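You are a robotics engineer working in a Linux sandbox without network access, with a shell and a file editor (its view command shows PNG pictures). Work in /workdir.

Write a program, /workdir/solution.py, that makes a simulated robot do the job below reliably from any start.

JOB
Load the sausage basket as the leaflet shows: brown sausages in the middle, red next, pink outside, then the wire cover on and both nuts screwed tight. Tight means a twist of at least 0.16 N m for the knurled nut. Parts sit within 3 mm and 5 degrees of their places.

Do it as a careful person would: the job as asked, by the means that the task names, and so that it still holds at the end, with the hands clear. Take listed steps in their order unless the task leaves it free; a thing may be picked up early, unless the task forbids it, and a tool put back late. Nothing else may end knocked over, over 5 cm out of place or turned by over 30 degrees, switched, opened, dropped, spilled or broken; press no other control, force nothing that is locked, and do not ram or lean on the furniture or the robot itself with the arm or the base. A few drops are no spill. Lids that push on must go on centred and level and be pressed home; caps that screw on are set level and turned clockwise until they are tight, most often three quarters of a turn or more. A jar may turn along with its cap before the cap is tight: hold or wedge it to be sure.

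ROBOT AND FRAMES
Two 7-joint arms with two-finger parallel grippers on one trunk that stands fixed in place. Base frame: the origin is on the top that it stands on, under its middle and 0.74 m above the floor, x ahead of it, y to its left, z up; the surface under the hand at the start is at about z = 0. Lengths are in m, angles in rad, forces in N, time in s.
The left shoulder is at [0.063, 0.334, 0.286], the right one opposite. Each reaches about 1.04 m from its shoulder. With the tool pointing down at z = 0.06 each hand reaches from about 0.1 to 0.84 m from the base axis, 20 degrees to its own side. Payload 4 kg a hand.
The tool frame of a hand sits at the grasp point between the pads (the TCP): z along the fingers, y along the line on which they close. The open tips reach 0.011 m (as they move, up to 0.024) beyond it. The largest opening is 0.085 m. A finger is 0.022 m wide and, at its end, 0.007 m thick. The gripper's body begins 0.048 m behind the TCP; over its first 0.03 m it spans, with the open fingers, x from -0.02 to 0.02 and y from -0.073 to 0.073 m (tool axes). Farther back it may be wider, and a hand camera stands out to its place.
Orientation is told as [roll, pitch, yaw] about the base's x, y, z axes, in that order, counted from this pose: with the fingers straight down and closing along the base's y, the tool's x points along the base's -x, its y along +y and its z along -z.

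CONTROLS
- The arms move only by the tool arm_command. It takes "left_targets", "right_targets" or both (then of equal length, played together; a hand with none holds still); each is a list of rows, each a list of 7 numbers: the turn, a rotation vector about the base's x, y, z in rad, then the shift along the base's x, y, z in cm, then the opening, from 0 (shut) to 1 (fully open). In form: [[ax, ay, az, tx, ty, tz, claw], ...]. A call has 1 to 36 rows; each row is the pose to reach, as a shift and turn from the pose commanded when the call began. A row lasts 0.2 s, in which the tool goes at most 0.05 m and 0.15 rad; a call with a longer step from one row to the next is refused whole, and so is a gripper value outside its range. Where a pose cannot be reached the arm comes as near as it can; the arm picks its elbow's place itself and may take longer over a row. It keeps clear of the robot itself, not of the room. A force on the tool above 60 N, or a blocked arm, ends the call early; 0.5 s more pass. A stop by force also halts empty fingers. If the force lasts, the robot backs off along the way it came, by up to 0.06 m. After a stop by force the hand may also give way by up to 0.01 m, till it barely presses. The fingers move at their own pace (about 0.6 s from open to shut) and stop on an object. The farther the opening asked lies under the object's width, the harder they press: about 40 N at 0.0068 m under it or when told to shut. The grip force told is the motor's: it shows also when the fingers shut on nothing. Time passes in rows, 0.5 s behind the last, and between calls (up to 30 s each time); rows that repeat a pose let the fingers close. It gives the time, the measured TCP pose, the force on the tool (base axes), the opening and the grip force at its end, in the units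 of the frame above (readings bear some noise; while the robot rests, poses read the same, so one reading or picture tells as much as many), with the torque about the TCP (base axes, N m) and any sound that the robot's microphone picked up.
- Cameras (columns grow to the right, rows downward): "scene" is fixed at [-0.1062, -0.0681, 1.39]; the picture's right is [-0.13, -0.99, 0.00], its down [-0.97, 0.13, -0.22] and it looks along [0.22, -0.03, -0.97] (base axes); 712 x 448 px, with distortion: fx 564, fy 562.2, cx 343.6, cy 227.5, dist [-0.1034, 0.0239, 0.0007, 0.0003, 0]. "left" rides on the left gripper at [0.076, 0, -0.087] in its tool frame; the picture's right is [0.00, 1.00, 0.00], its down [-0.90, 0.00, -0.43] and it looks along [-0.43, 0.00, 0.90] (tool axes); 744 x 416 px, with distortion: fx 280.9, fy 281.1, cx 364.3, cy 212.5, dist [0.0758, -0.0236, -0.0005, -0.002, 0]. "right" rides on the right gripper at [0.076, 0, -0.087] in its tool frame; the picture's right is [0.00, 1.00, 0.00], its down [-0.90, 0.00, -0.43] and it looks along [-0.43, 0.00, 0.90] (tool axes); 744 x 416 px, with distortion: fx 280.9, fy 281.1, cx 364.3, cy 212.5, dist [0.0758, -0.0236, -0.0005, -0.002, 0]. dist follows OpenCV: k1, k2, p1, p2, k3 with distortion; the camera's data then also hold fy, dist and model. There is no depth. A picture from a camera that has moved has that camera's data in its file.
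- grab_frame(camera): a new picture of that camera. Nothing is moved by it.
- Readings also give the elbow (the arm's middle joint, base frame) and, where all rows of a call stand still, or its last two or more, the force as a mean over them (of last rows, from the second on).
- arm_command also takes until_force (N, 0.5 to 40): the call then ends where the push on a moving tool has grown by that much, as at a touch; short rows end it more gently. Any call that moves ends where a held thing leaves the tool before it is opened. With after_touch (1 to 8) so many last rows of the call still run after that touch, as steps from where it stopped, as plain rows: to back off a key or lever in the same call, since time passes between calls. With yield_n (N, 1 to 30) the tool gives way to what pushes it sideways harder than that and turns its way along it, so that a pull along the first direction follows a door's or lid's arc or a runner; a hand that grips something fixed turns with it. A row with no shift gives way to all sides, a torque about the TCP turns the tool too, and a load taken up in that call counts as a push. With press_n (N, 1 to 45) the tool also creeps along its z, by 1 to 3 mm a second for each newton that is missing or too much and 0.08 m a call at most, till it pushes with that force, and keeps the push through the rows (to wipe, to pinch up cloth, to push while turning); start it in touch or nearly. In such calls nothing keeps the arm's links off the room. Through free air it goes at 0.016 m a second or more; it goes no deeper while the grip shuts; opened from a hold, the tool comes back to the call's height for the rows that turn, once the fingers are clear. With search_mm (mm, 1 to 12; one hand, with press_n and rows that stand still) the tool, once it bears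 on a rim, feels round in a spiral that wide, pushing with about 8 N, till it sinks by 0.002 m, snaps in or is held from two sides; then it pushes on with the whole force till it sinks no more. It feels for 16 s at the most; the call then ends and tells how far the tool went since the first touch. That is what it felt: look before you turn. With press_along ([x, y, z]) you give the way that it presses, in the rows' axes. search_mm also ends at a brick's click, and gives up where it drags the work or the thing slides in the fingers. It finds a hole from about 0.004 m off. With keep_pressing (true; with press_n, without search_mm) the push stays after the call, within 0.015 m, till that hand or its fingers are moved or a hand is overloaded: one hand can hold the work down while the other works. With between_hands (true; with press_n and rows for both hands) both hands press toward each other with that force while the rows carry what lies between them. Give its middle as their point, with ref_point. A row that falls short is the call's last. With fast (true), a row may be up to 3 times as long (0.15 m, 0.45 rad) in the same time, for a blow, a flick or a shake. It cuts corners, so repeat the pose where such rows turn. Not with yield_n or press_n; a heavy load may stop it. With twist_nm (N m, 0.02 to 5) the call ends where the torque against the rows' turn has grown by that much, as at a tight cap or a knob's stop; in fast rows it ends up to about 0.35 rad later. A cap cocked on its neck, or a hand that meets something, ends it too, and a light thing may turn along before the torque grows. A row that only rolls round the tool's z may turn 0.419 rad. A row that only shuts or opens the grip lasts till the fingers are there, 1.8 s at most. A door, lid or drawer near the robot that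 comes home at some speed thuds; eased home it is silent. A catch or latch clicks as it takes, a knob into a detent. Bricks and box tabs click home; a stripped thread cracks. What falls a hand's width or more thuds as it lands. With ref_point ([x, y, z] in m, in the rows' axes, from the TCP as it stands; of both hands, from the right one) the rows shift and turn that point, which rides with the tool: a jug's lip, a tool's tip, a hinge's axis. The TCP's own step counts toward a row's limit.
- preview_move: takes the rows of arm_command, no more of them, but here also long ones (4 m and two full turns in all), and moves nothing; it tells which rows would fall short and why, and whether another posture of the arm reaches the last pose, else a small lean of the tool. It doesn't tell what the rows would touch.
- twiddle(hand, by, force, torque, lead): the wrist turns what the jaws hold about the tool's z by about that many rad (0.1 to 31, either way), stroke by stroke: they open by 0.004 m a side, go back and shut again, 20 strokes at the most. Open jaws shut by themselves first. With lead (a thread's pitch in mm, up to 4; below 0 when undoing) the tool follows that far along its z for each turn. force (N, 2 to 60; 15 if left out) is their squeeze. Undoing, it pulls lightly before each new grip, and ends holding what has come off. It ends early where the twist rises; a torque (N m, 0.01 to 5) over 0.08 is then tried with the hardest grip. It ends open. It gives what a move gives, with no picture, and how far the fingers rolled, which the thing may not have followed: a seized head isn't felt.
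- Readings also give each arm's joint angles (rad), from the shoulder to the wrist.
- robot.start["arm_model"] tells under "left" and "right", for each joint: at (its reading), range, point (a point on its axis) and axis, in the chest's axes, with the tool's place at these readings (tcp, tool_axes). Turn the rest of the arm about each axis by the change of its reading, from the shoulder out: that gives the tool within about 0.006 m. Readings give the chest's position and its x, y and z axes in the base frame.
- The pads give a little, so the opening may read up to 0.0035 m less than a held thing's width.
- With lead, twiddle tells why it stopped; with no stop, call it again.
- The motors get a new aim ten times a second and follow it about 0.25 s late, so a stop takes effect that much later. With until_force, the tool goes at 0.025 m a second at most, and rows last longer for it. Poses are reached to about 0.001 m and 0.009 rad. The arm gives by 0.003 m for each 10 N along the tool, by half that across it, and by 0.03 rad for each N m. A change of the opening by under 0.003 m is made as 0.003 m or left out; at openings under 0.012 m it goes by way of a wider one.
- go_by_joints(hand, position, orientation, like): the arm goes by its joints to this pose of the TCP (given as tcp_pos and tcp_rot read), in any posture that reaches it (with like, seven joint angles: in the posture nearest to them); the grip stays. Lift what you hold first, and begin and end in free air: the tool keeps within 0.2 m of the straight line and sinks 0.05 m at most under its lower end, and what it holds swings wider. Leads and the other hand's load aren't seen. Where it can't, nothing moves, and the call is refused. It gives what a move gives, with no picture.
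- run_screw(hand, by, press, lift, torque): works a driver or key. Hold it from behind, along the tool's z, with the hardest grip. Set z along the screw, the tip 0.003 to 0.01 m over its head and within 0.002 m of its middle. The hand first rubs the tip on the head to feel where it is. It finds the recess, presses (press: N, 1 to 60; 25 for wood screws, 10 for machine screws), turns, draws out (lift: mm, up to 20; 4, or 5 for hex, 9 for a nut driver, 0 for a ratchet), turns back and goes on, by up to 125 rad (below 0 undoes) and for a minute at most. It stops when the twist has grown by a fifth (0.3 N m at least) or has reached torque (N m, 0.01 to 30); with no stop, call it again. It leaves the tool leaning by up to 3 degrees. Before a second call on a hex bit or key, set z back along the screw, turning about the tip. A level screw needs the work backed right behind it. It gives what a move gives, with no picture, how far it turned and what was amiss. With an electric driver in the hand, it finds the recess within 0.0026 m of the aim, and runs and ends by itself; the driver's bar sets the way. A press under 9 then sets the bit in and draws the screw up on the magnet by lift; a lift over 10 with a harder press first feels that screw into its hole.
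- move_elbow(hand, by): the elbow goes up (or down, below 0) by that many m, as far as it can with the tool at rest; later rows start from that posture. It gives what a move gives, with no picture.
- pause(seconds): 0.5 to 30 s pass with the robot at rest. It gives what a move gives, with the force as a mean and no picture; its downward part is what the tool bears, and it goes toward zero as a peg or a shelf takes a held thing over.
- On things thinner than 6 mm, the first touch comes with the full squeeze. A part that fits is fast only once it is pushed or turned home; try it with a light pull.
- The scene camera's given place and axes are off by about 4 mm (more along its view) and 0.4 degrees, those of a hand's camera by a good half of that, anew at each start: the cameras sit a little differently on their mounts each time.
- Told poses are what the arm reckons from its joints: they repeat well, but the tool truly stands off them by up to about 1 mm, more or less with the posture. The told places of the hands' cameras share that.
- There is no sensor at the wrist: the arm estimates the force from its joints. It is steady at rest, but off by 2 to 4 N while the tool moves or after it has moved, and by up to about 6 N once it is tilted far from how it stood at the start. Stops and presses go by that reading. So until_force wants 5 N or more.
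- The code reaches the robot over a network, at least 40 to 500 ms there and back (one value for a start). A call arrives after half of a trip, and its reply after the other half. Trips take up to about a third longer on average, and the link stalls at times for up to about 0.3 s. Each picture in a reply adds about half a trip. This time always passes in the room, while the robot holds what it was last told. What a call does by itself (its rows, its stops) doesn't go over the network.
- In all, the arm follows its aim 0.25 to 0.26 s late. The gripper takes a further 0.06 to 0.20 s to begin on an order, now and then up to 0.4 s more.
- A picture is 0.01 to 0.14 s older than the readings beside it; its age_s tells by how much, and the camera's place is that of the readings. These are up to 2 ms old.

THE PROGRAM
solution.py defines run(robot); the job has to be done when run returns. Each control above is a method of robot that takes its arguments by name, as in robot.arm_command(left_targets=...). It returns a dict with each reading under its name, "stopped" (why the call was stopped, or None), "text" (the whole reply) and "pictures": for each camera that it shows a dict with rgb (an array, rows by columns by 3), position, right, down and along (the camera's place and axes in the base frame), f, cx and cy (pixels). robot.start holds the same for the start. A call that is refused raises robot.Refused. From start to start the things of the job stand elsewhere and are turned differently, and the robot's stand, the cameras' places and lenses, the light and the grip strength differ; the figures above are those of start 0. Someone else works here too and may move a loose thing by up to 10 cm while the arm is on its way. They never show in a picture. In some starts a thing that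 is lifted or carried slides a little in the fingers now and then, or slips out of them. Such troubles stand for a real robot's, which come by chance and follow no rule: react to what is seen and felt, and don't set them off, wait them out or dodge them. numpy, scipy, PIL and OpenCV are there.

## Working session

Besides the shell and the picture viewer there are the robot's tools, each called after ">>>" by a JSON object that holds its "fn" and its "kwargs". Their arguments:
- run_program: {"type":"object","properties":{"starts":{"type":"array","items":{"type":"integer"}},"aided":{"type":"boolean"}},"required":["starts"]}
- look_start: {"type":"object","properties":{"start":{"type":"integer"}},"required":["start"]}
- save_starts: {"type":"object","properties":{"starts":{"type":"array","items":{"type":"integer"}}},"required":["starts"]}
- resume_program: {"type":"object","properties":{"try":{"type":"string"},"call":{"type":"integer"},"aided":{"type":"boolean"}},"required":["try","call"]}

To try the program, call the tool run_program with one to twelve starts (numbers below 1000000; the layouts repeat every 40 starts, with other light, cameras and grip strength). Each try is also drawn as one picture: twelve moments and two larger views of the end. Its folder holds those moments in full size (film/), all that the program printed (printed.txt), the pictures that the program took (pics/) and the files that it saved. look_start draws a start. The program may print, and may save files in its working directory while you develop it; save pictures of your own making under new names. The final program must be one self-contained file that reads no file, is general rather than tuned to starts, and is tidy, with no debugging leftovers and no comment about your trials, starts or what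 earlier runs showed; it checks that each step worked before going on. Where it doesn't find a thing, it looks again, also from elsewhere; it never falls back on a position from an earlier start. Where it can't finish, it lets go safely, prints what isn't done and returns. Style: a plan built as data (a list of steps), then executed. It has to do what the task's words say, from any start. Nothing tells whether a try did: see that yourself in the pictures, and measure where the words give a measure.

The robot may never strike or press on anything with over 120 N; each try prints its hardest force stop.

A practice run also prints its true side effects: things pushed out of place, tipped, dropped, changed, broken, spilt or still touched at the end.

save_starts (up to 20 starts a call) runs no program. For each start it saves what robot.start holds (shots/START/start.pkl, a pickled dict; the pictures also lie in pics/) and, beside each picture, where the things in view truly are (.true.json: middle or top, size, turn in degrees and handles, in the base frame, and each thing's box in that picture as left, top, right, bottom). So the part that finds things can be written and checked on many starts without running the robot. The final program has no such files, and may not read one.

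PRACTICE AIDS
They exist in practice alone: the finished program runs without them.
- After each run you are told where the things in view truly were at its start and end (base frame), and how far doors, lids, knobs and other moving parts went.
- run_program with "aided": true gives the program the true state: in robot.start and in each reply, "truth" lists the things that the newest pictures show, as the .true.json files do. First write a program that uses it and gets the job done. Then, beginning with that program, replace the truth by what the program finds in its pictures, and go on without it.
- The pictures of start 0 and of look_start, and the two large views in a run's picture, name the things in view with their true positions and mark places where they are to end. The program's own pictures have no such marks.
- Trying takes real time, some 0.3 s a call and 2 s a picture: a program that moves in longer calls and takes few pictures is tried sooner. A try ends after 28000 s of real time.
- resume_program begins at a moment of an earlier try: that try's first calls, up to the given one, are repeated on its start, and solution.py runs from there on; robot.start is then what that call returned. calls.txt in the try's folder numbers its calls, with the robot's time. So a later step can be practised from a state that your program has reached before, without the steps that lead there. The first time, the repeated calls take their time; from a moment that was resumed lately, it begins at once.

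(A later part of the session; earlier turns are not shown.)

```bash
cd /workdir && cat src/e_table.py
```

```text
# ---------------------------------------------------------------- finding things

@dataclass
class Looks:
    """How one kind of thing shows in pictures."""
    outline: object
    material: str
    rests: tuple        # the heights at which it lies level
    spread: tuple       # how far it is looked for: three shifts and three turns
    planes: tuple       # the heights at which a new one is sought
    turns: int          # at how many headings
    sides: tuple        # how far inside and outside of its outline the material is compared
    count: int


LOOKS = {kind: Looks(sausage_outline, kind, (SAUSAGE_RADIUS, SAUSAGE_RADIUS + BOARD, SLOT_Z),
                     (0.01, 0.01, 0.006, 1e-4, 0.1, 0.15), (0.018,), 24, (0.005, 0.005), 2) for kind in SAUSAGES}
LOOKS["nut"] = Looks(nut_outline, "brass", (NUT_HEIGHT / 2, NUT_HEIGHT / 2 + BOARD),
                     (0.01, 0.01, 0.006, 0.1, 0.1, 1e-4), (0.01, 0.035, 0.055), 1, (0.003, 0.004), 2)
LOOKS["cover"] = Looks(cover_outline, "pale", (0.0, STUD_SHOULDER),
                       (0.008, 0.008, 0.008, 0.05, 0.05, 0.05), (0.0, STUD_SHOULDER, 0.02), 90, (0.001, 0.005), 1)
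LOOKS["basket"] = Looks(basket_outline, "dark", (0.0,), (0.01, 0.01, 0.001, 0.005, 0.005, 0.05), (0.0,), 60, (0.003, 0.009), 1)
LEAFLET = Looks(leaflet_outline, "pale", (0.0,), (0.02, 0.02, 0.002, 0.003, 0.003, 0.05), (0.0,), 90, (0.01, 0.01), 1)
CELL, FINE = 0.01, 0.0025
FAIR, GOOD = 0.4, 0.55      # agreements that keep a known thing, and that admit a new one


def refit(view, looks, frame, blinds, doubt=None):
    """The best match near a frame. Lying still within the doubt, and lying level, go before other poses."""
    def fit(start, spread, reach):
        return match(view, looks.outline, looks.material, start, spread, blinds, reach)

    free = fit(frame, looks.spread, looks.spread[0])
    if not free.share:
        return free
    slack = 0.0005 + 0.003 * norm(frame[:3, 3] - view.eye)
    options = [(free.agreement - 0.06, free)]
    for height in looks.rests:
        sight = free.frame[:3, 3] - view.eye
        if abs(height - free.frame[2, 3]) < 0.012:
            start = flat(*(view.eye + sight * (height - view.eye[2]) / sight[2]), heading(free.frame))
            level = fit(start, np.minimum(looks.spread, (1, 1, slack, 0.005, 0.005, 1)), 0.003)
            options.append((level.agreement - 0.02, level))
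    if doubt:
        doubt = max(doubt, 0.001) + slack / 2
        still = fit(frame, np.minimum(looks.spread, (doubt, doubt, slack, 0.005, 0.005, doubt / 0.15)), 0.004)
        options.append((still.agreement, Match(still.frame, still.share, still.agreement, free.doubt)))
    return max(options, key=lambda option: option[0])[1]


def refit_held(view, looks, frame, blinds):
    """The best match of a thing between the fingers, where it can only slide along the pads and swing."""
    def fit(start, slide, swing):
        spread = np.minimum(looks.spread, (slide, 0.0005, slide, 0.004, swing, 0.004))
        return match(view, looks.outline, looks.material, start, spread, blinds, max(slide, 0.003))

    options = [(fit(frame, 0.001, 0.004), 0), (fit(frame, 0.008, 0.004), 0.03), (fit(frame, 0.008, 0.15), 0.08)]
    if max(found.agreement for found, _ in options) < GOOD:
        options += [(fit(moved(frame, (x, 0, z, 0, swing, 0)), 0.008, 0.15), 0.1)
                    for x, z, swing in itertools.product((-0.024, -0.008, 0.008, 0.024), (0, -0.01), (0, 0.25, -0.25))]
    return max(options, key=lambda option: option[0].agreement - option[1])[0]


def likely_frames(view, looks, cells, open_to_view, height, most):
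    """The frames at which the picture, laid flat over the table's cells, fits a thing's outline best."""
    line = looks.outline(5 * Z)
    line = line[line[:, 0, 2] < 0.04]
    fine = grid(*(np.arange(cells[0, 0, i], cells[-1, -1, i], FINE) for i in (0, 1)), height + np.median(line[:, 0, 2]))
    picture = np.minimum(view.sample(view.materials[looks.material], view.project(fine)), 1)
    picture = cv2.GaussianBlur(picture * cv2.resize(open_to_view.astype(np.float32), picture.shape[::-1]), (0, 0), 0.7)
    half = int((norm(line[:, 0]).max() + looks.sides[1]) / FINE) + 2
    yaws, scores = np.linspace(-np.pi / 2, np.pi / 2, looks.turns, endpoint=False), []
    for yaw in yaws:
        kernel = np.zeros((2 * half + 1,) * 2, np.float32)
        for side, weight in ((-looks.sides[0], 1), (looks.sides[1], -1)):
            spots = (line[:, 0] + side * unit(line[:, 2] * (1, 1, 0))) @ turn(2, yaw).T
            np.add.at(kernel, tuple(np.rint(spots[:, :2] / FINE).astype(int).T + half), weight / len(line))
        scores.append(cv2.filter2D(picture, -1, kernel, borderType=cv2.BORDER_CONSTANT))
    best, which = np.max(scores, 0), np.argmax(scores, 0)
    peaks = np.argwhere((best == ndimage.maximum_filter(best, 13)) & (best > max(0.12, 0.5 * best.max() * (looks.count == 1))))
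    return [flat(*fine[i, j, :2], height, yaws[which[i, j]]) for i, j in sorted(peaks, key=lambda p: -best[tuple(p)])[:most]]


def sausage_colour(view, frame, blinds):
    spots = carry(frame, grid(np.linspace(-0.04, 0.04, 15), np.array([-0.005, 0, 0.005]), 0.0).reshape(-1, 3))
    spots = spots[view.sees(spots, blinds)]
    if len(spots) < 15:
        return None
    red, _, light = np.median(view.sample(view.tones, view.project(spots)), 0)
    return "red" if red > 0.43 else "pink" if light - 1.5 * red > -0.08 else "brown"


def table_edge(view):
    """Where the table ends on the right, next to the fence."""
    ys = np.arange(-1.2, -0.3, 0.005)
    blue = view.sample(view.materials["table"], view.project(grid(np.arange(-0.05, 0.7, 0.01), ys, 0.0)))
    return ys[ndimage.correlate1d(blue.mean(0), [-1] * 10 + [0] + [1] * 10).argmax()]


class Table:
    """What is known of the table and the things on it."""

    def __init__(self, scene):
        self.edge, self.leaflet, self.things = table_edge(scene), None, []
        self.cells = grid(np.arange(-0.06, 0.68, CELL), self.edge + np.arange(0, 0.88, CELL), 0.0)
        self.bare = np.zeros(self.cells.shape[:2], bool)
        self.interest = np.zeros(self.bare.shape)     # how much each cell is worth a look
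        self.wonder(np.array([0.25, self.edge + 0.36, 0]), 0.4)

    @property
    def basket(self):
        return next(thing for thing in self.things if thing.kind == "basket")

    def of(self, kind):
        return [thing for thing in self.things if thing.kind == kind and not thing.lost]

    def missing(self):
        return [kind for kind in ("cover", "basket", *SAUSAGES, "nut") if len(self.of(kind)) < LOOKS[kind].count]

    def tall(self):
        return tall_things(self.edge, self.leaflet)

    def solids(self, but=None):
        return [solid for thing in self.things if thing is not but for solid in thing.solids()]

    def blinds(self, but):
        return [solid for thing in self.things if thing not in but and not thing.lost for solid in thing.blinds()]

    def riders(self, basket, held=None):
        return [thing for thing in self.things if thing not in (basket, held)
                and (abs(carry(inverse(basket.frame), thing.place)) < (0.14, 0.04, 0.07)).all()]

    def wonder(self, place, radius):
        """Makes the cells round a place, and less so all others, worth a look."""
        self.interest = np.maximum(self.interest, 0.03 + ramp(norm((self.cells - place)[..., :2]), radius + 0.05, radius))

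    def lose(self, thing):
        thing.lost = True
        self.wonder(thing.place, 0.12)
        if thing.kind != "basket":
            self.things.remove(thing)

    def update(self, view, blinds, held=None):
        """Takes in a picture of a hand's camera: follows the known things, and seeks the missing ones."""
        open_to_view = self.chart(view, blinds, 0.62)
        blinds = blinds + self.tall()
        for thing in self.things:
            thing.seen = thing is held
        for thing in sorted(self.things, key=lambda thing: (thing.kind != "basket", thing.kind != "cover")):
            if thing is not held and not thing.lost:
                self.follow(view, thing, blinds, held)
        for kind in self.missing():
            if kind in self.missing() and open_to_view.any():
                self.seek(view, kind, open_to_view, blinds, held)
        self.interest[open_to_view & (norm(self.cells - view.eye) < 0.5)] *= 0.1

    def chart(self, view, blinds, farthest):
        """Finds the leaflet and notes where the table is bare; gives the cells that are open to view."""
        near = (norm(self.cells - view.eye) < farthest) & (unit(view.eye - self.cells)[..., 2] > 0.45)
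        open_to_view = near & view.sees(self.cells + 0.015 * Z, blinds)
        if self.leaflet is None:
            starts = likely_frames(view, LEAFLET, self.cells, open_to_view, 0.0, 12)
            found = [refit(view, LEAFLET, start, blinds) for start in starts
                     if start[0, 0] > 0.9 and start[0, 3] > 0.38 and start[1, 3] < self.edge + 0.65]
            best = max(found, key=lambda each: each.agreement * each.share, default=Match(None))
            self.leaflet = best.frame if best.agreement > FAIR and best.share > 0.4 and best.doubt < 0.005 else None
        open_to_view &= view.sees(self.cells + 0.015 * Z, self.tall())
        clear = open_to_view & view.sees(self.cells, blinds + self.solids(), 0.005)
        self.bare[clear] = view.sample(view.materials["table"], view.project(self.cells))[clear] > 0.4
        return open_to_view

    def follow(self, view, thing, blinds, held):
        """Corrects a known thing's frame, or gives it up if it is plainly not there."""
        riders = [rider for basket in self.things if basket.kind == "basket" for rider in self.riders(basket, held)]
        covered = any(rider.kind == "cover" for rider in riders)
        if thing in riders and (self.basket.lost or covered and thing.kind in SAUSAGES):
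            return
        blinds = blinds + self.blinds([thing]) + (thing.blinds()[:1] if thing.kind == "cover" else [])
        found = refit(view, LOOKS[thing.kind], thing.frame, blinds, thing.doubt)
        doubt = np.hypot(found.doubt, 0.004 * norm(thing.place - view.eye))
        plain = found.share > (0.5 if LOOKS[thing.kind].count == 2 else 0.25) and doubt < 0.004
        if found.agreement > FAIR and found.share > 0.1 and (plain or norm(found.frame[:3, 3] - thing.place) < 0.003):
            thing.seen = doubt < 0.004
            if doubt < 2 * max(thing.doubt, 0.001) or plain and norm(found.frame[:3, 3] - thing.place) > 3 * doubt:
                self.settle(thing, found.frame, doubt, held)
            if thing.kind in SAUSAGES and plain and doubt < 0.002:
                thing.kind = sausage_colour(view, thing.frame, blinds) or thing.kind
        elif plain and found.agreement < 0.3 and not (thing in riders and any(nut.turned for nut in riders)):
            self.lose(thing)

    def settle(self, thing, frame, doubt, held):
        """Gives a thing a new frame; what lies in the basket goes along with it."""
        if thing.kind == "basket":
            for rider in self.riders(thing, held):
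                rider.frame = frame @ inverse(thing.frame) @ rider.frame
        thing.frame, thing.doubt, thing.seen, thing.lost = frame, doubt, True, False

    def seek(self, view, kind, open_to_view, blinds, held):
        """Adds the things of a kind that the picture shows and that are not yet known."""
        looks = LOOKS["pink" if kind in SAUSAGES else kind]
        for height in looks.planes:
            for start in likely_frames(view, looks, self.cells, open_to_view, height, 6 * looks.count):
                if kind not in self.missing():
                    return
                if kind in SAUSAGES and sausage_colour(view, start, blinds) != kind or self.taken(view, kind, start):
                    continue
                self.admit(view, Thing(kind, start), blinds, held)

    def taken(self, view, kind, frame):
        """Whether what shows at a frame is a thing that is known already."""
        if LOOKS[kind].count == 1:
            return False
        others = [solid for thing in self.things if thing.kind != "basket" for solid in thing.blinds()[:1]]
        return struck(view.eye, frame[None, :3, 3], others, beyond=0.06)[0]

    def admit(self, view, thing, blinds, held):
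        old = next((other for other in self.things if other.kind == thing.kind and other.lost), None)
        riders = self.riders(old, held) if old else []
        if old and abs(wrap(heading(thing.frame) - heading(old.frame))) > np.pi / 2:
            thing.frame = thing.frame @ flat(0, 0, 0, np.pi)
        blinds = blinds + self.blinds(riders) + (thing.blinds()[:1] if thing.kind == "cover" else [])
        blinds += [solid for rider in riders
                   for solid in Thing(rider.kind, thing.frame @ inverse(old.frame) @ rider.frame).blinds()]
        found = refit(view, LOOKS[thing.kind], thing.frame, blinds)
        doubt = np.hypot(found.doubt, 0.004 * norm(thing.place - view.eye))
        if (found.agreement > GOOD and found.share > (0.7 if LOOKS[thing.kind].count == 2 else 0.35) and doubt < 0.005
                and not self.taken(view, thing.kind, found.frame)):
            self.settle(old or thing, found.frame, doubt, held)
            self.things += [] if old else [thing]
            if thing.kind == "cover":
                self.things = [other for other in self.things if other.kind != "brown" or other is held or other.doubt < 0.0015
                               or not struck(view.eye, other.place[None], thing.blinds()[:1], 0.01)[0] or other.place[2] < thing.place[2]]

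    def free_spots(self, thing):
        """Goals on bare table with room round them, the nearest to the basket first."""
        random, room = np.random.default_rng(0), ndimage.distance_transform_edt(np.pad(self.bare, 1))[1:-1, 1:-1] * CELL
        balls = np.array(GRIPS[thing.kind].outline, float)[:, :3]
        solids, spots = self.solids(thing) + TRUNK + self.tall(), []
        for cell in random.permutation(self.cells[room > 0.02])[:1500]:
            frame = flat(*cell[:2], LOOKS[thing.kind].rests[0], random.uniform(0, np.pi))
            points = carry(frame, np.vstack([balls, balls * (1, 0, 1)]))
            under = ndimage.map_coordinates(room, ((points - self.cells[0, 0]) / CELL).T[:2], order=1)
            if under.min() > 0.02 and cell[1] < self.edge + 0.7 and distance(points, solids).min() > 0.03:
                spots.append(Goal(frame))
        return sorted(spots, key=lambda spot: norm(spot.frame[:3, 3] - self.basket.place - 0.1 * X))[:200:5]
```

```bash
cd /workdir && cat src/g_job.py
```

```text
# ---------------------------------------------------------------- the job

SWEEPS = (3.0, 2.0, 1.4, 1.0, 0.6)
START_TURN, RUN_DOWN, MOST_TURN = 0.5, 5.7 * 2 * np.pi, 8 * 2 * np.pi
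TIGHT_TWIST = 0.22
NUDGES = 0.0013 * np.array([(0, 0, 0), (0, 0, 0), (1, 0, 0), (-1, 0, 0), (0, 1, 0), (0, -1, 0)])


@dataclass
class Hold:
    hand: str
    thing: Thing
    in_hand: np.ndarray     # the thing's frame in the tool frame


class Job:
    def __init__(self, robot):
        self.robot, self.body = robot, Body(robot)
        self.table = Table(self.body)
        self.rests, self.hold = rest_postures(self.table.edge), None

    # ---- looking

    def look(self, camera):
        view = View(self.robot.grab_frame(camera=camera), camera, self.body)
        hold = self.hold
        if hold:
            hold.thing.frame = self.body.tool(hold.hand) @ hold.in_hand
        self.table.update(view)
        if hold:
            now = inverse(self.body.tool(hold.hand)) @ hold.thing.frame
            now[:3, :3] = hold.in_hand[:3, :3]; now[1,3]=0
            if norm(now[:3,3]-hold.in_hand[:3,3])>0.0012: hold.in_hand = now
        DEBUG(self,view)

    def survey(self):
        for y, x in itertools.product((0.17, 0.55), (0.12, 0.4)):
            self.view_of(np.array([x, self.table.edge + y, 0]))
        self.look('scene')

    def view_of(self, point, height=0.4):
        options = []
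        for hand in HANDS:
            space = self.space(hand, 0.04)
            for yaw, lean in itertools.product(np.arange(8) * np.pi / 4, (0, 0.25, 0.5, -0.2)):
                axes = turn(2, yaw) @ turn(1, lean) @ DOWN
                sight = axes @ unit(np.array([-0.2, 0, 1]))
                tool = pose(point + sight * height / sight[2] - axes @ (0.076, 0, -0.087), axes)
                found = space.hand_gap(tool) > 0.04 and space.posture([tool])
                if found:
                    options.append((found[0] + 2 * (1 + sight[2]) + 0.1 * norm(found[1] - self.body.joints(hand)), hand, found[1]))
        _, hand, joints = min(options, key=lambda o: o[0])
        self.travel(hand, joints)
        self.look(hand)

    # ---- moving

    def space(self, hand, opening):
        """The room for planning a hand's work, with the other arm at rest."""
        return Space(hand, self.table.tall(), self.rests[other_hand(hand)], opening)

    def travel(self, hand, joints):
        """Takes one hand to a posture, after the other has gone to rest."""
        body, hold = self.body, self.hold
        for who, goal in ((other_hand(hand), self.rests[other_hand(hand)]), (hand, joints)):
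            if abs(body.joints(who) - goal).max() > (0.02 if who == hand else 0.15):
                load = GRIPS[hold.thing.kind].load(hold.in_hand) if hold and hold.hand == who else ()
                body.travel(who, goal, Space(who, self.table.tall(), body.joints(other_hand(who)), body.opening(who), load))

    def rise(self):
        """Brings both hands up from among the things."""
        for hand in HANDS:
            tool = self.body.tool(hand)
            if tool[2, 3] < 0.115:
                self.body.follow(hand, self.body.line(hand, shifted(tool, 0.025 * Z), 0.01))
                tool = self.body.tool(hand)
                back = max(0.125 - tool[2, 3], 0) / tool[2, 2] * tool[:3, 2]
                self.body.follow(hand, self.body.line(hand, shifted(tool, back), 0.02))

    # ---- choosing

    def way_to_take(self, hand, things, tool, bound=np.inf, sweep=0.0, skew=SKEWS[0]):
        grip = GRIPS[things[0].kind]
        yaws = sorted({yaw + side * skew[0] for yaw in grip.yaws for side in (1, -1)})
        return easiest_reach(self.space(hand, skew[1] or grip.ready), [(t, t.frame, self.table.solids(t)) for t in things],
                             tool, variants_of(yaws, grip.rolls), self.body.joints(hand), bound, sweep)

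    def way_to_put(self, hand, thing, goals, tool, bound=np.inf):
        grip, small = GRIPS[thing.kind], self.table.solids(thing)
        sweep = START_TURN if thing.kind == "nut" and goals[0].base else 0.0
        return easiest_reach(self.space(hand, grip.release), [(goal, goal.frame, small) for goal in goals], tool,
                             variants_of(grip.yaws, grip.rolls[:3]), self.body.joints(hand), bound, sweep)

    def transfer(self, things, goals, bound=np.inf, skew=SKEWS[0]):
        """The easiest hand and way to take one of the things so that it can be put at one of the goals."""
        grip, best = GRIPS[things[0].kind], None
        for shift, pitch, hand in itertools.product(grip.shifts, PITCHES, HANDS):
            cost, tool = 1.5 * abs(pitch) + 30 * abs(shift), grip.tool(pitch, shift)
            put = self.way_to_put(hand, things[0], goals, tool, bound - cost)
            take = put and self.way_to_take(hand, things, tool, bound - cost - put.cost, skew=skew)
            if take:
                best, bound = (hand, take), cost + put.cost + take.cost
        return best

    # ---- handling

    def come_to(self, hand, reach):
        """Brings the open fingers down round a thing, looking twice on the way; gives the approach."""
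        thing, body = reach.target, self.body
        planned = reach.tool_at(thing.frame)
        body.fingers(hand, reach.opening)
        self.travel(hand, reach.joints)
        for within in (0.004, 0.0008):
            self.look(hand)
            tools = approach(reach.tool_at(thing.frame))
            if thing not in self.table.things or apart(tools[2], planned):
                raise Trouble(f"the {thing.kind} is not where it was")
            body.move(hand, tools[1], within=within)
        if body.lower(hand, tools[2], 8) > 0.005:
            raise Trouble(f"something is in the fingers' way at the {thing.kind}")
        return tools

    def take(self, hand, reach):
        thing, body = reach.target, self.body
        tools = self.come_to(hand, reach)
        body.fingers(hand, GRIPS[thing.kind].squeeze)
        in_hand = inverse(body.tool(hand)) @ thing.frame @ reach.variant
        in_hand[1, 3] = 0
        self.hold = Hold(hand, thing, in_hand)
        LOG('take',hand,thing.kind,body.opening(hand),body.reply[hand+'_grip_force'],reach.cost,reach.tool[0,2])
        self.check_hold()
        body.move(hand, tools[1], step=0.01)
        body.move(hand, tools[0])

    def check_hold(self):
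        hold = self.hold
        if abs(self.body.opening(hold.hand) - GRIPS[hold.thing.kind].width) > 0.002:
            self.hold = None
            self.body.fingers(hold.hand, GRIPS[hold.thing.kind].ready)
            raise Trouble(f"the {hold.thing.kind} is not in the fingers")

    def bring(self, goals):
        """Carries the held thing to just above the easiest of the goals; gives its Reach, or None if there is none."""
        hold, body = self.hold, self.body
        for _ in range(3):
            reach = self.way_to_put(hold.hand, hold.thing, goals, inverse(hold.in_hand))
            if not reach:
                return None
            planned = reach.tool_at(reach.target.frame)
            self.travel(hold.hand, reach.joints)
            self.check_hold()
            self.look(hold.hand)
            if not apart(self.aim(reach), planned):
                body.move(hold.hand, approach(self.aim(reach))[1])
                return reach
        raise Trouble("the goal keeps changing")

    def aim(self, reach):
        """The tool pose that puts the held thing at its goal, by the newest look."""
        return reach.target.frame @ reach.variant @ inverse(self.hold.in_hand)

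    def let_go(self):
        hand, grip, body = self.hold.hand, GRIPS[self.hold.thing.kind], self.body
        self.hold.thing.frame, self.hold = body.tool(hand) @ self.hold.in_hand, None
        self.withdraw(hand, grip)

    def withdraw(self, hand, grip):
        body = self.body
        body.fingers(hand, grip.release)
        tools = approach(body.tool(hand))
        body.move(hand, tools[1], step=0.01)
        body.fingers(hand, grip.ready)
        body.move(hand, tools[0])
        self.look(hand)

    def set_down(self, spots):
        """Puts the held thing on one of the free spots of the table."""
        reach = self.bring(spots)
        if not reach:
            raise Trouble(f"no free spot for the {self.hold.thing.kind}")
        self.body.lower(self.hold.hand, shifted(self.aim(reach), -0.002 * Z), 6)
        self.let_go()

    def fit(self, reach):
        """Lowers the held thing into its seat, aiming anew until it goes home."""
        hold, body = self.hold, self.body
        for nudge in NUDGES:
            self.look(hold.hand)
            self.check_hold()
            tool = self.aim(reach)
            if apart(approach(tool)[1], body.tool(hold.hand)):
                raise Trouble("the basket is not where it was")
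            tool = shifted(tool, reach.target.frame[:3, :3] @ nudge)
            body.move(hold.hand, shifted(tool, 0.02 * Z), within=0.0004)
            short = body.lower(hold.hand, shifted(tool, -0.002 * Z), 6) - 0.002
            LOG('fit',hold.thing.kind,short,body.reply[hold.hand+'_ft_force'])
            if short < 0.004 and (hold.thing.kind != "nut" or self.start_thread()):
                return True
            body.move(hold.hand, approach(tool)[1], step=0.005)
        return False

    def start_thread(self):
        """Turns the nut a little on the stud, and tries with a light pull whether the thread has caught."""
        hand, body = self.hold.hand, self.body
        start = body.tool(hand)
        centre = (start @ self.hold.in_hand)[:3, 3]
        body.follow(hand, stroke(shifted(start, -0.001 * Z), centre, 0, START_TURN))
        heights = []
        for lift in (0.0025, 0.0025):
            body.follow(hand, body.line(hand, shifted(body.tool(hand), lift * Z), 0.002))
            heights.append(body.tool(hand)[2, 3])
        LOG('pull',heights[0]-start[2,3],heights[1]-heights[0],body.reply[hand+'_ft_force'])
        if heights[1] - heights[0] < 0.0013:
            self.hold.thing.turned = START_TURN
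            body.follow(hand, [shifted(body.tool(hand), -0.0025 * Z)])
            return True
        body.follow(hand, stroke(start, centre, START_TURN, -0.1))
        return False

    # ---- the steps

    def seats(self, step):
        return [Goal(seat, self.table.basket) for seat in step.seats]

    def open_seats(self, step):
        return [goal for goal in self.seats(step) if not any(step.check(t, goal) for t in self.table.of(step.kind))]

    def put_on(self, step):
        """Fills one of the step's open seats."""
        goals = self.open_seats(step)
        if self.hold and self.hold.thing.kind != step.kind:
            self.set_down(self.table.free_spots(self.hold.thing))
        if not self.hold:
            things = [t for t in self.table.of(step.kind) if not any(step.check(t, goal) for goal in self.seats(step))]
            if not things:
                self.survey()
                raise Trouble(f"no loose {step.kind} was to be seen")
            way = self.transfer(things, goals)
            if not way:
                return self.relay(things, goals)
            self.take(*way)
        reach = self.bring(goals)
        if reach and self.fit(reach):
            self.let_go()
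        else:
            self.set_down(self.table.free_spots(self.hold.thing))

    def relay(self, things, goals):
        """Where no single grip serves both ends, moves a thing to a spot from which one does."""
        kind = things[0].kind
        for skew in SKEWS if kind in SAUSAGES else SKEWS[:1]:
            if not any(self.way_to_take(hand, things, GRIPS[kind].tool(pitch), skew=skew) for pitch in PITCHES for hand in HANDS):
                continue
            for spot in self.table.free_spots(things[0]):
                way = self.transfer([Thing(kind, spot.frame)], goals, 3) and self.transfer(things, [spot], skew=skew)
                if way:
                    LOG('relay',spot.frame[:3,3],skew)
                    self.take(*way)
                    return self.set_down([spot])
        raise Trouble(f"no hand gets the {kind} to the basket")

    def tighten(self, step):
        """Screws one nut down, stroke by stroke, till the twist has risen and the fingers slip."""
        nut, grip, body = next(t for t in self.table.of("nut") if not t.tight), GRIPS["nut"], self.body
        bound, way = np.inf, None
        for sweep, pitch, hand in itertools.product(SWEEPS, PITCHES, HANDS):
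            cost = 2 / sweep + 1.5 * abs(pitch)
            reach = self.way_to_take(hand, [nut], grip.tool(pitch), bound - cost, sweep)
            if reach:
                bound, way = cost + reach.cost, (hand, reach)
        if not way:
            raise Trouble("no hand can turn the nut")
        hand, reach = way
        LOG('tighten',hand,reach.sweep,reach.tool[0,2],bound,reach.joints)
        start, space = self.come_to(hand, reach)[2], self.space(hand, grip.release)
        centre, angle, stops = nut.place.copy(), 0.0, []
        while not nut.tight and nut.turned < MOST_TURN:
            if angle:
                body.follow(hand, stroke(start, centre, angle, 0), grip.release)
            body.fingers(hand, grip.squeeze)
            if abs(body.opening(hand) - grip.width) > 0.002 or space.link_gap(body.joints(hand)) < 0.005:
                break
            last = sum(stops[-4:]) >= 3
            feeling = nut.turned >= RUN_DOWN and not last
            sweep = min(reach.sweep, 1.0 if feeling or last else max(RUN_DOWN - nut.turned, 0.5))
            stop = body.follow(hand, stroke(start, centre, 0, sweep), **({"twist_nm": TIGHT_TWIST} if feeling else {}))
            angle = (heading(start) - heading(body.tool(hand)) + 0.5) % (2 * np.pi) - 0.5
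            if stop and not feeling:
                break
            stops += [bool(stop)] if feeling else []
            start = shifted(start, -Z * NUT_LEAD * angle / (2 * np.pi) * (nut.turned < RUN_DOWN))
            nut.turned, nut.tight = nut.turned + angle, last
        LOG('turned',nut.turned,nut.tight,stops,body.joints(hand),space.link_gap(body.joints(hand)))
        self.withdraw(hand, grip)
        if not nut.tight:
            raise Trouble("the nut did not come tight")

    def recover(self):
        if self.hold:
            try:
                self.check_hold()
            except Trouble as trouble:
                print(trouble)
        if not self.hold:
            for hand in HANDS:
                self.body.fingers(hand, max(self.body.asked[hand], 0.033))
        self.rise()


def stroke(tool, centre, first, last):
    """The poses of a clockwise turn about a nut, between two angles."""
    return [screwed(tool, centre, a) for a in np.linspace(first, last, int(abs(last - first) / 0.135) + 2)[1:]]


def apart(a, b):
    """Whether two poses differ so much that a way planned for one does not serve for the other."""
    return norm(a[:3, 3] - b[:3, 3]) > 0.018 or abs(a[:3, :3] - b[:3, :3]).max() > 0.25


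def sits(thing, goal):
    off = inverse(goal.frame) @ thing.frame
    return norm(off[:2, 3]) < 0.003 and abs(off[2, 3]) < 0.004


def is_started(nut, goal):
    return nut.turned is not None and norm((nut.place - goal.frame[:3, 3])[:2]) < 0.004


def is_tight(nut, goal):
    return is_started(nut, goal) and nut.tight


@dataclass
class Step:
    name: str
    kind: str
    seats: list     # frames on the basket
    action: object
    check: object


def slots(x):
    return [flat(side * x, 0, SLOT_Z, np.pi / 2) for side in (1, -1)]


STUDS = [flat(side * STUD_X, 0, 0.057, 0) for side in (1, -1)]
PLAN = [
    Step("brown sausages in the middle", "brown", slots(0.019), Job.put_on, sits),
    Step("red sausages next to them", "red", slots(0.057), Job.put_on, sits),
    Step("pink sausages outside", "pink", slots(0.095), Job.put_on, sits),
    Step("wire cover on the studs", "cover", [flat(0, 0, STUD_SHOULDER, 0)], Job.put_on, sits),
    Step("nuts started on the studs", "nut", STUDS, Job.put_on, is_started),
    Step("nuts screwed tight", "nut", STUDS, Job.tighten, is_tight),
]


def run(robot):
    job = Job(robot)
    job.survey()
    for step in PLAN:
        for attempt in range(6):
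            if not job.open_seats(step):
                break
            try:
                step.action(job, step)
            except Trouble as trouble:
                LOG('TROUBLE',job.body.reply['time'],step.name, trouble)
                job.recover()
    for hand in HANDS:
        job.travel(hand, job.rests[hand])
    job.look('scene')
    LOG('END',[s.name for s in PLAN if job.open_seats(s)])
```

```bash
cd /workdir && cat src/dev_truth.py src/dev_table.py src/dev_log.py; echo ------; cat tools/data.py tools/lib.py; echo -----; cat tmp/sc.py; cat tools/mock.py; ls; ls runs 2>/dev/null
```

```text
KIND={'beef sausage':'brown','chorizo sausage':'red','pork sausage':'pink','knurled nut':'nut','wire cover':'cover','sausage basket':'basket'}
def to_things(T):
    out=[];leaf=[]
    for t in T:
        k=KIND.get(t['name']); c=t['centre']; a=np.radians(t['yaw'])
        if t['name']=='leaflet': leaf.append(flat(c[0],c[1],0,a+np.pi/2)@flat(-0.095,0,0,0))
        if not k: continue
        if k in('cover','basket'): f=flat(c[0],c[1],c[2]-t['size'][2]/2,a)
        elif k=='nut': f=flat(*c,0)
        else: f=flat(*c,a+np.pi/2)
        th=Thing(k,f); th.tilt=t['tilt']; out.append(th)
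    return out,leaf

import pickle
class View:
    def __init__(self, reply, camera, body):
        self.truth = reply.get("truth", [])
        self.camera = camera
class Table:
    def __init__(self, body):
        self.things, self.leaflet, self.boards = [], None, {}
        v=[t for t in body.robot.start['truth'] if t['name'].split()[0] in('corn','courgette','onion')]
        self.edge = min(t['centre'][1] for t in v)-0.758 if v else EDGES.get(round(body.robot.start['right_tcp_pos'][0],2),-0.63)
        self.update(View(body.robot.start,'scene',body))
    def of(self, kind):
        return [t for t in self.things if t.kind == kind]
    def update(self, view):
        seen, leaf = to_things(view.truth)
        for l in leaf:
            if l[1,3] < self.edge+0.8: self.leaflet = l
        used=[]
        for t in view.truth:
            if t['name']=='meat board': self.boards[round(t['centre'][1],1)]=t
        for s in sorted(seen,key=lambda s:min([norm(t.place-s.place) for t in self.of(s.kind)]+[9])):
            c=[t for t in self.of(s.kind) if t not in used]
            full=len(self.of(s.kind))>=(1 if s.kind in('basket','cover') else 2)
            t=min(c,key=lambda t:norm(t.place-s.place)) if c else None
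            if t is not None and (full or norm(t.place-s.place)<0.04):
                if abs(wrap(heading(s.frame)-heading(t.frame)))>np.pi/2: s.frame=s.frame@flat(0,0,0,np.pi)
                if s.kind=='nut': s.frame[:3,:3]=t.frame[:3,:3]
                t.frame=s.frame; t.tilt=s.tilt; used.append(t)
            else: self.things.append(s); used.append(s)
    @property
    def basket(self): return self.of('basket')[0]
    def tall(self): return tall_things(self.edge,self.leaflet)
    def solids(self, but=None): return [s for t in self.things if t is not but for s in t.solids()]
    def free_spots(self, thing):
        random=np.random.default_rng(1); out=[]
        B=[box(flat(*b['centre'],np.radians(b['yaw'])),-np.array(b['size'])/2,np.array(b['size'])/2) for b in self.boards.values()]
        S=self.solids(thing)+TRUNK+self.tall()+B
        for i in range(600):
            f=flat(random.uniform(0.08,0.55),self.edge+random.uniform(0.08,0.62),{'nut':0.008,'cover':0}.get(thing.kind,0.0115),random.uniform(0,np.pi))
            if distance(carry(f,np.array(GRIPS[thing.kind].outline,float)[:,:3]),S).min()>0.035: out.append(Goal(f))
        return sorted(out,key=lambda g:norm(g.frame[:3,3]-self.basket.place-0.1*X))[:25]
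EDGES={0.37:-0.48,0.35:-0.43}

np.set_printoptions(precision=4,suppress=True,linewidth=220)
_J=[None,0]
def LOG(*a):
    open('log.txt','a').write(' '.join(str(round(float(x),4) if isinstance(x,(float,np.floating)) else x) for x in a)+'\n')
    if a[0] in('TROUBLE','END','relay'): print(*[round(float(x),4) if isinstance(x,(float,np.floating)) else x for x in a])
def DEBUG(job,view):
    b=job.body; _J[1]+=1
    rec=dict(camera=view.camera,truth=view.truth,reply={k:v for k,v in b.reply.items() if k not in('pictures','truth')},held=job.hold and (job.hold.hand,job.hold.thing.kind,job.hold.in_hand),edge=job.table.edge)
    pickle.dump(rec,open(f'look{_J[1]:03d}.pkl','wb'))
def STOP(job,what):
    pickle.dump(0,open('stop.pkl','wb')); raise SystemExit
------
"""pictures with truth: start pictures and looks of aided runs"""
import glob,pickle,json,sys,os,numpy as np,cv2
sys.path.insert(0,'/workdir/tools')
from geo import load
def starts(ns=range(40),cams=('scene','left','right')):
    for n in ns:
        st=pickle.load(open(f'/workdir/shots/{n}/start.pkl','rb'))
        for c in cams:
            t=json.load(open(f'/workdir/shots/{n}/pics/000_{c}.true.json'))
            yield dict(name=f's{n}{c[0]}',n=n,camera=c,picture=st['pictures'][c],reply=st,truth=t if isinstance(t,list) else t.get('things',t),held=None)
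def looks(run):
    P=sorted(glob.glob(f'/workdir/runs/{run}/pics/*.png'),key=lambda p:int(os.path.basename(p).split('_')[0])); L=sorted(glob.glob(f'/workdir/runs/{run}/look*.pkl'))
    for l,p in zip(L,P[3:]):
        r=pickle.load(open(l,'rb')); r.update(name=os.path.basename(p)[:-4],picture=load(p),n=int(run.split('start')[1])); yield r
RUNS=['011_start0','011_start13','020_start4','020_start2','020_start8']
import sys,os,time; sys.path.insert(0,'/workdir/tools')
for _f in os.environ.get('SRC','a_head b_arm c_things d_view e_table dev_truth').split(): exec(compile(open(f'/workdir/src/{_f}.py').read(),_f,'exec'))
from data import *
np.set_printoptions(precision=2,suppress=True,linewidth=200)
def tool_of(r,h=None):
    h=h or r['camera']; return pose(r['reply'][h+'_tcp_pos'],Rotation.from_euler('xyz',r['reply'][h+'_tcp_rot']).as_matrix()@DOWN)
def draw(view,im,outline,frame,blinds=(),s=1,org=(0,0),col=(0,255,0)):
    line=outline(carry(inverse(frame),view.eye)); P=carry(frame,line[:,0]); seen=view.sees(P,blinds,0.001); uv=view.project(P)
    for p,k in zip(uv,seen):
        if p[0]>-50: cv2.circle(im,tuple(np.round(((p-org+0.5)*s-0.5)*16).astype(int).tolist()),14,col if k else (255,0,255),-1,cv2.LINE_AA,4)
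def zoom(rgb,x0,y0,w,h,s,g=0.75):
    im=cv2.copyMakeBorder(rgb,300,300,300,300,cv2.BORDER_CONSTANT)[y0+300:y0+h+300,x0+300:x0+w+300]
    return cv2.resize((255*(im/255.)**g).astype(np.uint8),None,fx=s,fy=s,interpolation=cv2.INTER_CUBIC)
def sheet(ims,cols,f='/workdir/tmp/g.png'):
    while len(ims)%cols: ims.append(np.zeros_like(ims[0]))
    cv2.imwrite(f,np.vstack([np.hstack(ims[i:i+cols]) for i in range(0,len(ims),cols)])[...,::-1])
def delta(a,b):
    d=inverse(a)@b; return np.r_[d[:3,3]*1000,np.degrees(Rotation.from_matrix(d[:3,:3]).as_rotvec())]
def resid(view,outline,material,frame,blinds=(),R=4):
    """per point: place, way out, offset of the nearest clear edge in mm, strength"""
    line=outline(carry(inverse(frame),view.eye)); seen=view.sees(carry(frame,line[:,0]),blinds,0.001); places,along,out=np.moveaxis(line[seen],1,0)
    if not seen.any(): return np.zeros((0,3,3)),np.zeros(0),np.zeros(0),np.zeros((0,3)),np.zeros(0,int)
    pixels=view.project(carry(frame,places)); flows=np.stack([view.project(carry(frame,places+1e-5*a))-pixels for a in np.eye(3)],-1)/1e-5
    n=unit(np.einsum("nij,nj->ni",flows,along)@[[0,1],[-1,0]]); n*=np.sign(np.einsum("ni,nij,nj->n",n,flows,out))[:,None]; g=np.einsum("ni,nij->nj",n,flows)
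    o=np.arange(-2*R-6,2*R+7)/2; e=view.edges(material,pixels[:,None]+o[:,None]*n[:,None],4); k=(e*np.exp(-.5*(o/R*1.5)**2)).argmax(1); w=e*(abs(o-o[k][:,None])<=1)
    return line[seen],(w@o)/(w.sum(1)+1e-9)/norm(g)*1000,e[np.arange(len(k)),k],unit(g),np.nonzero(seen)[0]
def calib(n):
    st=pickle.load(open(f'/workdir/shots/{n}/start.pkl','rb')) if n<40 else None; out={}
    for h in HANDS:
        v=View(st['pictures'][h]); T=tool_of(dict(reply=st),h); loc=inverse(v.frame)@T; line=pad_outline(st[h+'_opening'])
        L=np.stack([carry(loc,line[:,0]),line[:,1]@loc[:3,:3].T,line[:,2]@loc[:3,:3].T],1)
        m=max([match(v,lambda e:L,None,moved(v.frame,np.r_[dx,dy,0,0,0,0]),[.004]*3+[.004]*3,[],0.005) for dx in(0,.003,-.003) for dy in(0,.003,-.003)],key=lambda m:m.agreement)
        out[h]=(inverse(m.frame@loc)@v.frame,inverse(m.frame)@v.frame)
    return out
LOOK={'basket':(basket_outline,'dark',[.008,.008,.002,.006,.006,.05]),'cover':(cover_outline,'pale',[.008,.008,.002,.01,.01,.05]),'nut':(nut_outline,'brass',[.008,.008,.002,.01,.01,1e-4])}
LOOK.update({k:(sausage_outline,k,[.008,.008,.005,1e-4,.1,.15]) for k in SAUSAGES})
def scenes(runs=RUNS,which=0):
    for run in runs:
        M=calib(int(run.split('start')[1])%40)
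        for r in looks(run):
            h=r['camera']
            if h=='scene': continue
            T=tool_of(r); v=View(r['picture'],T@M[h][0] if which==0 else Camera(r['picture']).frame@M[h][1])
            bl=finger_blinds(T,r['reply'][h+'_opening'])+TRUNK+[s for a in HANDS for s in ARMS[a].solids(np.array(r['reply'][a+'_joint angles']))[:2 if a==h else 5]]
            things=to_things(r['truth'])[0]
            for t in things:
                t.held=bool(r['held']) and r['held'][1]==t.kind and norm(carry(t.frame,GRIPS[t.kind].middle*Z)-carry(T,0.02*Z))<0.03
                t.bl=bl+[s for u in things if u is not t for s in u.blinds()]+(t.solids()[1:] if t.kind=='cover' else [])
            r['run']=run; yield r,v,T,things
-----
exec(open('/workdir/tools/lib.py').read())
from fence import edge as true_edge
E=[];t0=time.time()
for r in starts(cams=('scene',)):
    v=View(r['picture']); T=Table(v); bl=TRUNK+[s for a in HANDS for s in ARMS[a].solids(np.array(r['reply'][a+'_joint angles']))]
    T.chart(v,bl,2.0); L=[l for l in to_things(r['truth'])[1] if l[1,3]<T.edge+.8]
    ms=[true_mount(r['reply']['pictures'][h],tool_of(r,h),r['reply'][h+'_opening']) is None for h in HANDS]
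    E.append(T.edge-true_edge(r['n'])); print(r['n'],'none' if T.leaflet is None else (delta(L[0],T.leaflet)[[0,1,5]].round(0) if L else T.leaflet[:2,3]),'NOMOUNT' if any(ms) else '',end='; ')
print(); print(np.array(E)*1000,time.time()-t0)
"""kinematics-only stand-in for the robot, to exercise the planner"""
import sys,time,os; sys.path.insert(0,'/workdir/tools')
SRC=os.environ.get('SRC','a_head b_arm c_things f_body dev_truth g_job').split()
exec(''.join(open(f'/workdir/src/{f}.py').read() for f in SRC))
import pickle,json
from plan import things as T0
from fence import edge as true_edge
np.set_printoptions(precision=3,suppress=True,linewidth=200)
NOTES=[]
def LOG(*a):
    if a[0]=='TROUBLE': NOTES.append('['+str(a[-1])+']')
    if a[0]=='relay': NOTES.append('relay')
    if a[0]=='tighten': NOTES.append(f'T{a[1][0]}{a[2]}/{-a[3]:.2f}')
    if a[0]=='take': NOTES.append(f'{a[2][0]}{a[1][0]}{-a[6]:+.1f}/{a[5]:.1f}')
    if a[0]=='END' and a[1]: NOTES.append(f'FAIL{a[1]}')
def DEBUG(*a): pass
class Mock:
    class Refused(Exception): pass
    def __init__(s,n,seed):
        st=pickle.load(open(f'/workdir/shots/{n%40}/start.pkl','rb')); s.q={h:np.array(st[h+'_joint angles']) for h in HANDS}; s.o=dict.fromkeys(HANDS,0.085)
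        s.things,leaf=to_things(T0(n%40)); s.edge=true_edge(n%40); leaf=[l for l in leaf if l[1,3]<s.edge+0.8]
        B=[t for t in s.things if t.kind=='basket'][0]; s.leaf=leaf[0] if leaf else flat(0.52,B.place[1],0,0)
        s.boards=[t for t in T0(n%40) if t['name']=='meat board']
        rnd=np.random.default_rng(n); s.held=None; s.t=0; s.calls=0; s.mingap=1; s.far=0
        for k,c in dict(brown=2,red=2,pink=2,nut=2).items():
            while len([t for t in s.things if t.kind==k])<c: s.things.append(Thing(k,flat(rnd.uniform(0.1,0.3),s.edge+0.06,0.008 if k=='nut' else 0.0115,0)))
        if n>=40:
            for t in rnd.permutation(s.things)[:4]:
                for _ in range(30):
                    f=shifted(t.frame,[*rnd.uniform(-0.07,0.07,2),0]); g=Thing(t.kind,f); P=np.vstack([carry(pose(c,a),[[0,0,0],h,-h,h*[1,-1,1],h*[-1,1,1]]) for c,a,h,r in g.solids()])
                    S=[x for u in s.things if u is not t for x in u.solids()]+TRUNK+tall_things(s.edge,s.leaf)
                    if distance(P,S).min()>0.028 and P[:,0].min()>-0.05 and P[:,1].max()<s.edge+0.7 and P[:,1].min()>s.edge+0.02: t.frame=f; break
        s.start=s.rep()
    def rep(s,stop=None):
        r=dict(stopped=stop,time=s.t); s.calls+=1
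        for h in HANDS:
            T=ARMS[h].tool(s.q[h]); r.update({h+'_joint angles':list(s.q[h]),h+'_tcp_pos':T[:3,3],h+'_tcp_rot':Rotation.from_matrix(T[:3,:3]@DOWN).as_euler('xyz'),h+'_opening':s.o[h],h+'_grip_force':0,h+'_ft_force':0})
            r[h+'_mean force']=[0,0,-8 if getattr(s,'pulled',0) else 0]
            if s.held and s.held[0]==h: s.held[1].frame=T@s.held[2]; s.far=max(s.far,T[2,3])
        return r
    def go_by_joints(s,hand,position,orientation,like):
        s.t+=1.9+2.45*abs(np.array(like)-s.q[hand]).max(); s.q[hand]=np.array(like); return s.rep()
    def pause(s,seconds): return s.rep()
    def grab_frame(s,camera): return {}
    def arm_command(s,**k):
        h=[h for h in HANDS if h+'_targets' in k][0]; A=ARMS[h]; T=A.tool(s.q[h]); rows=k[h+'_targets']; assert len(rows)<=36,len(rows); last=np.zeros(6)
        for r in rows:
            r=np.array(r); assert norm(r[3:6]-last[3:6])<=5 and norm((Rotation.from_rotvec(r[:3])*Rotation.from_rotvec(last[:3]).inv()).as_rotvec())<=0.15; last=r
            if s.held and s.held[1].kind=='nut' and abs(rows[-1][5]-0.25)<0.01: r[5]=0
            G=pose(T[:3,3]+r[3:6]/100,Rotation.from_rotvec(r[:3]).as_matrix()@T[:3,:3]); q=s.q[h].copy()
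            def err(q):
                F=A.tool(q); return np.r_[G[:3,3]-F[:3,3],0.3*Rotation.from_matrix(G[:3,:3]@F[:3,:3].T).as_rotvec()]
            for it in range(6):
                e=err(q)
                if norm(e)<5e-5: break
                p,R=A.forward(q+1e-4*np.eye(7))[3:]; F=A.tool(q); J=np.hstack([p-F[:3,3],0.3*Rotation.from_matrix(R@F[:3,:3].T).as_rotvec()]).T/1e-4
                q=np.clip(q+J.T@np.linalg.solve(J@J.T+1e-5*np.eye(6),e),A.LOW,A.HIGH)
            s.q[h]=q; s.t+=0.2; o=r[6]*0.085
            if s.held and s.held[0]==h and o>GRIPS[s.held[1].kind].width: s.held=None
            if not s.held and o<0.021:
                tip=carry(A.tool(q),0.02*Z); t=min([t for t in s.things if t.kind!='basket'],key=lambda t:norm(carry(t.frame,GRIPS[t.kind].middle*Z)-tip))
                s.held=(h,t,inverse(A.tool(q))@t.frame)
            s.o[h]=GRIPS[s.held[1].kind].width if s.held and s.held[0]==h else o
        s.pulled=rows[-1][5]>0.3; s.t+=0.5
        s.mingap=min(s.mingap,Space(h,tall_things(s.edge,s.leaf),s.q[other_hand(h)],0.03).link_gap(s.q[h]))
        return s.rep('twist' if 'twist_nm' in k else None)
class View:
    def __init__(s,*a): pass
class Table:
    def __init__(s,body):
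        m=body.robot; s.things,s.edge,s.leaflet,s.boards=m.things,m.edge,m.leaf,dict(enumerate(m.boards))
    def update(s,*a,**k): pass
    def of(s,k): return [t for t in s.things if t.kind==k]
src=open('/workdir/src/dev_table.py').read(); exec('class _T:\n'+src[src.index('    @property'):src.index('EDGES=')])
for k in('basket','tall','solids','free_spots'): setattr(Table,k,_T.__dict__[k])
if __name__=='__main__':
  for n in map(int,sys.argv[1:]):
    NOTES.clear(); m=Mock(n,0); t0=time.time(); run(m); N=[x for i,x in enumerate(NOTES) if i==0 or x!=NOTES[i-1]]
    print(n,f'{m.edge:.2f} cpu{time.time()-t0:.0f} sim{m.t:.0f} gap{m.mingap:.3f} hi{m.far:.2f}',' '.join(N).replace('+0.0','').replace('-0.0','').replace('0.','.'),flush=True)
build.sh
pics
runs
shots
solution.py
src
start0
tmp
tools
002_start1
004_start0
005_start0
006_start0
007_start0
008_start0
009_start0
010_start0
011_start0
011_start13
012_start13
013_start13
014_start13
015_start13
016_start13
017_start13
018_start13
019_start13
020_start2
020_start4
020_start8
021_start8
022_start8
023_start8
024_start4
```

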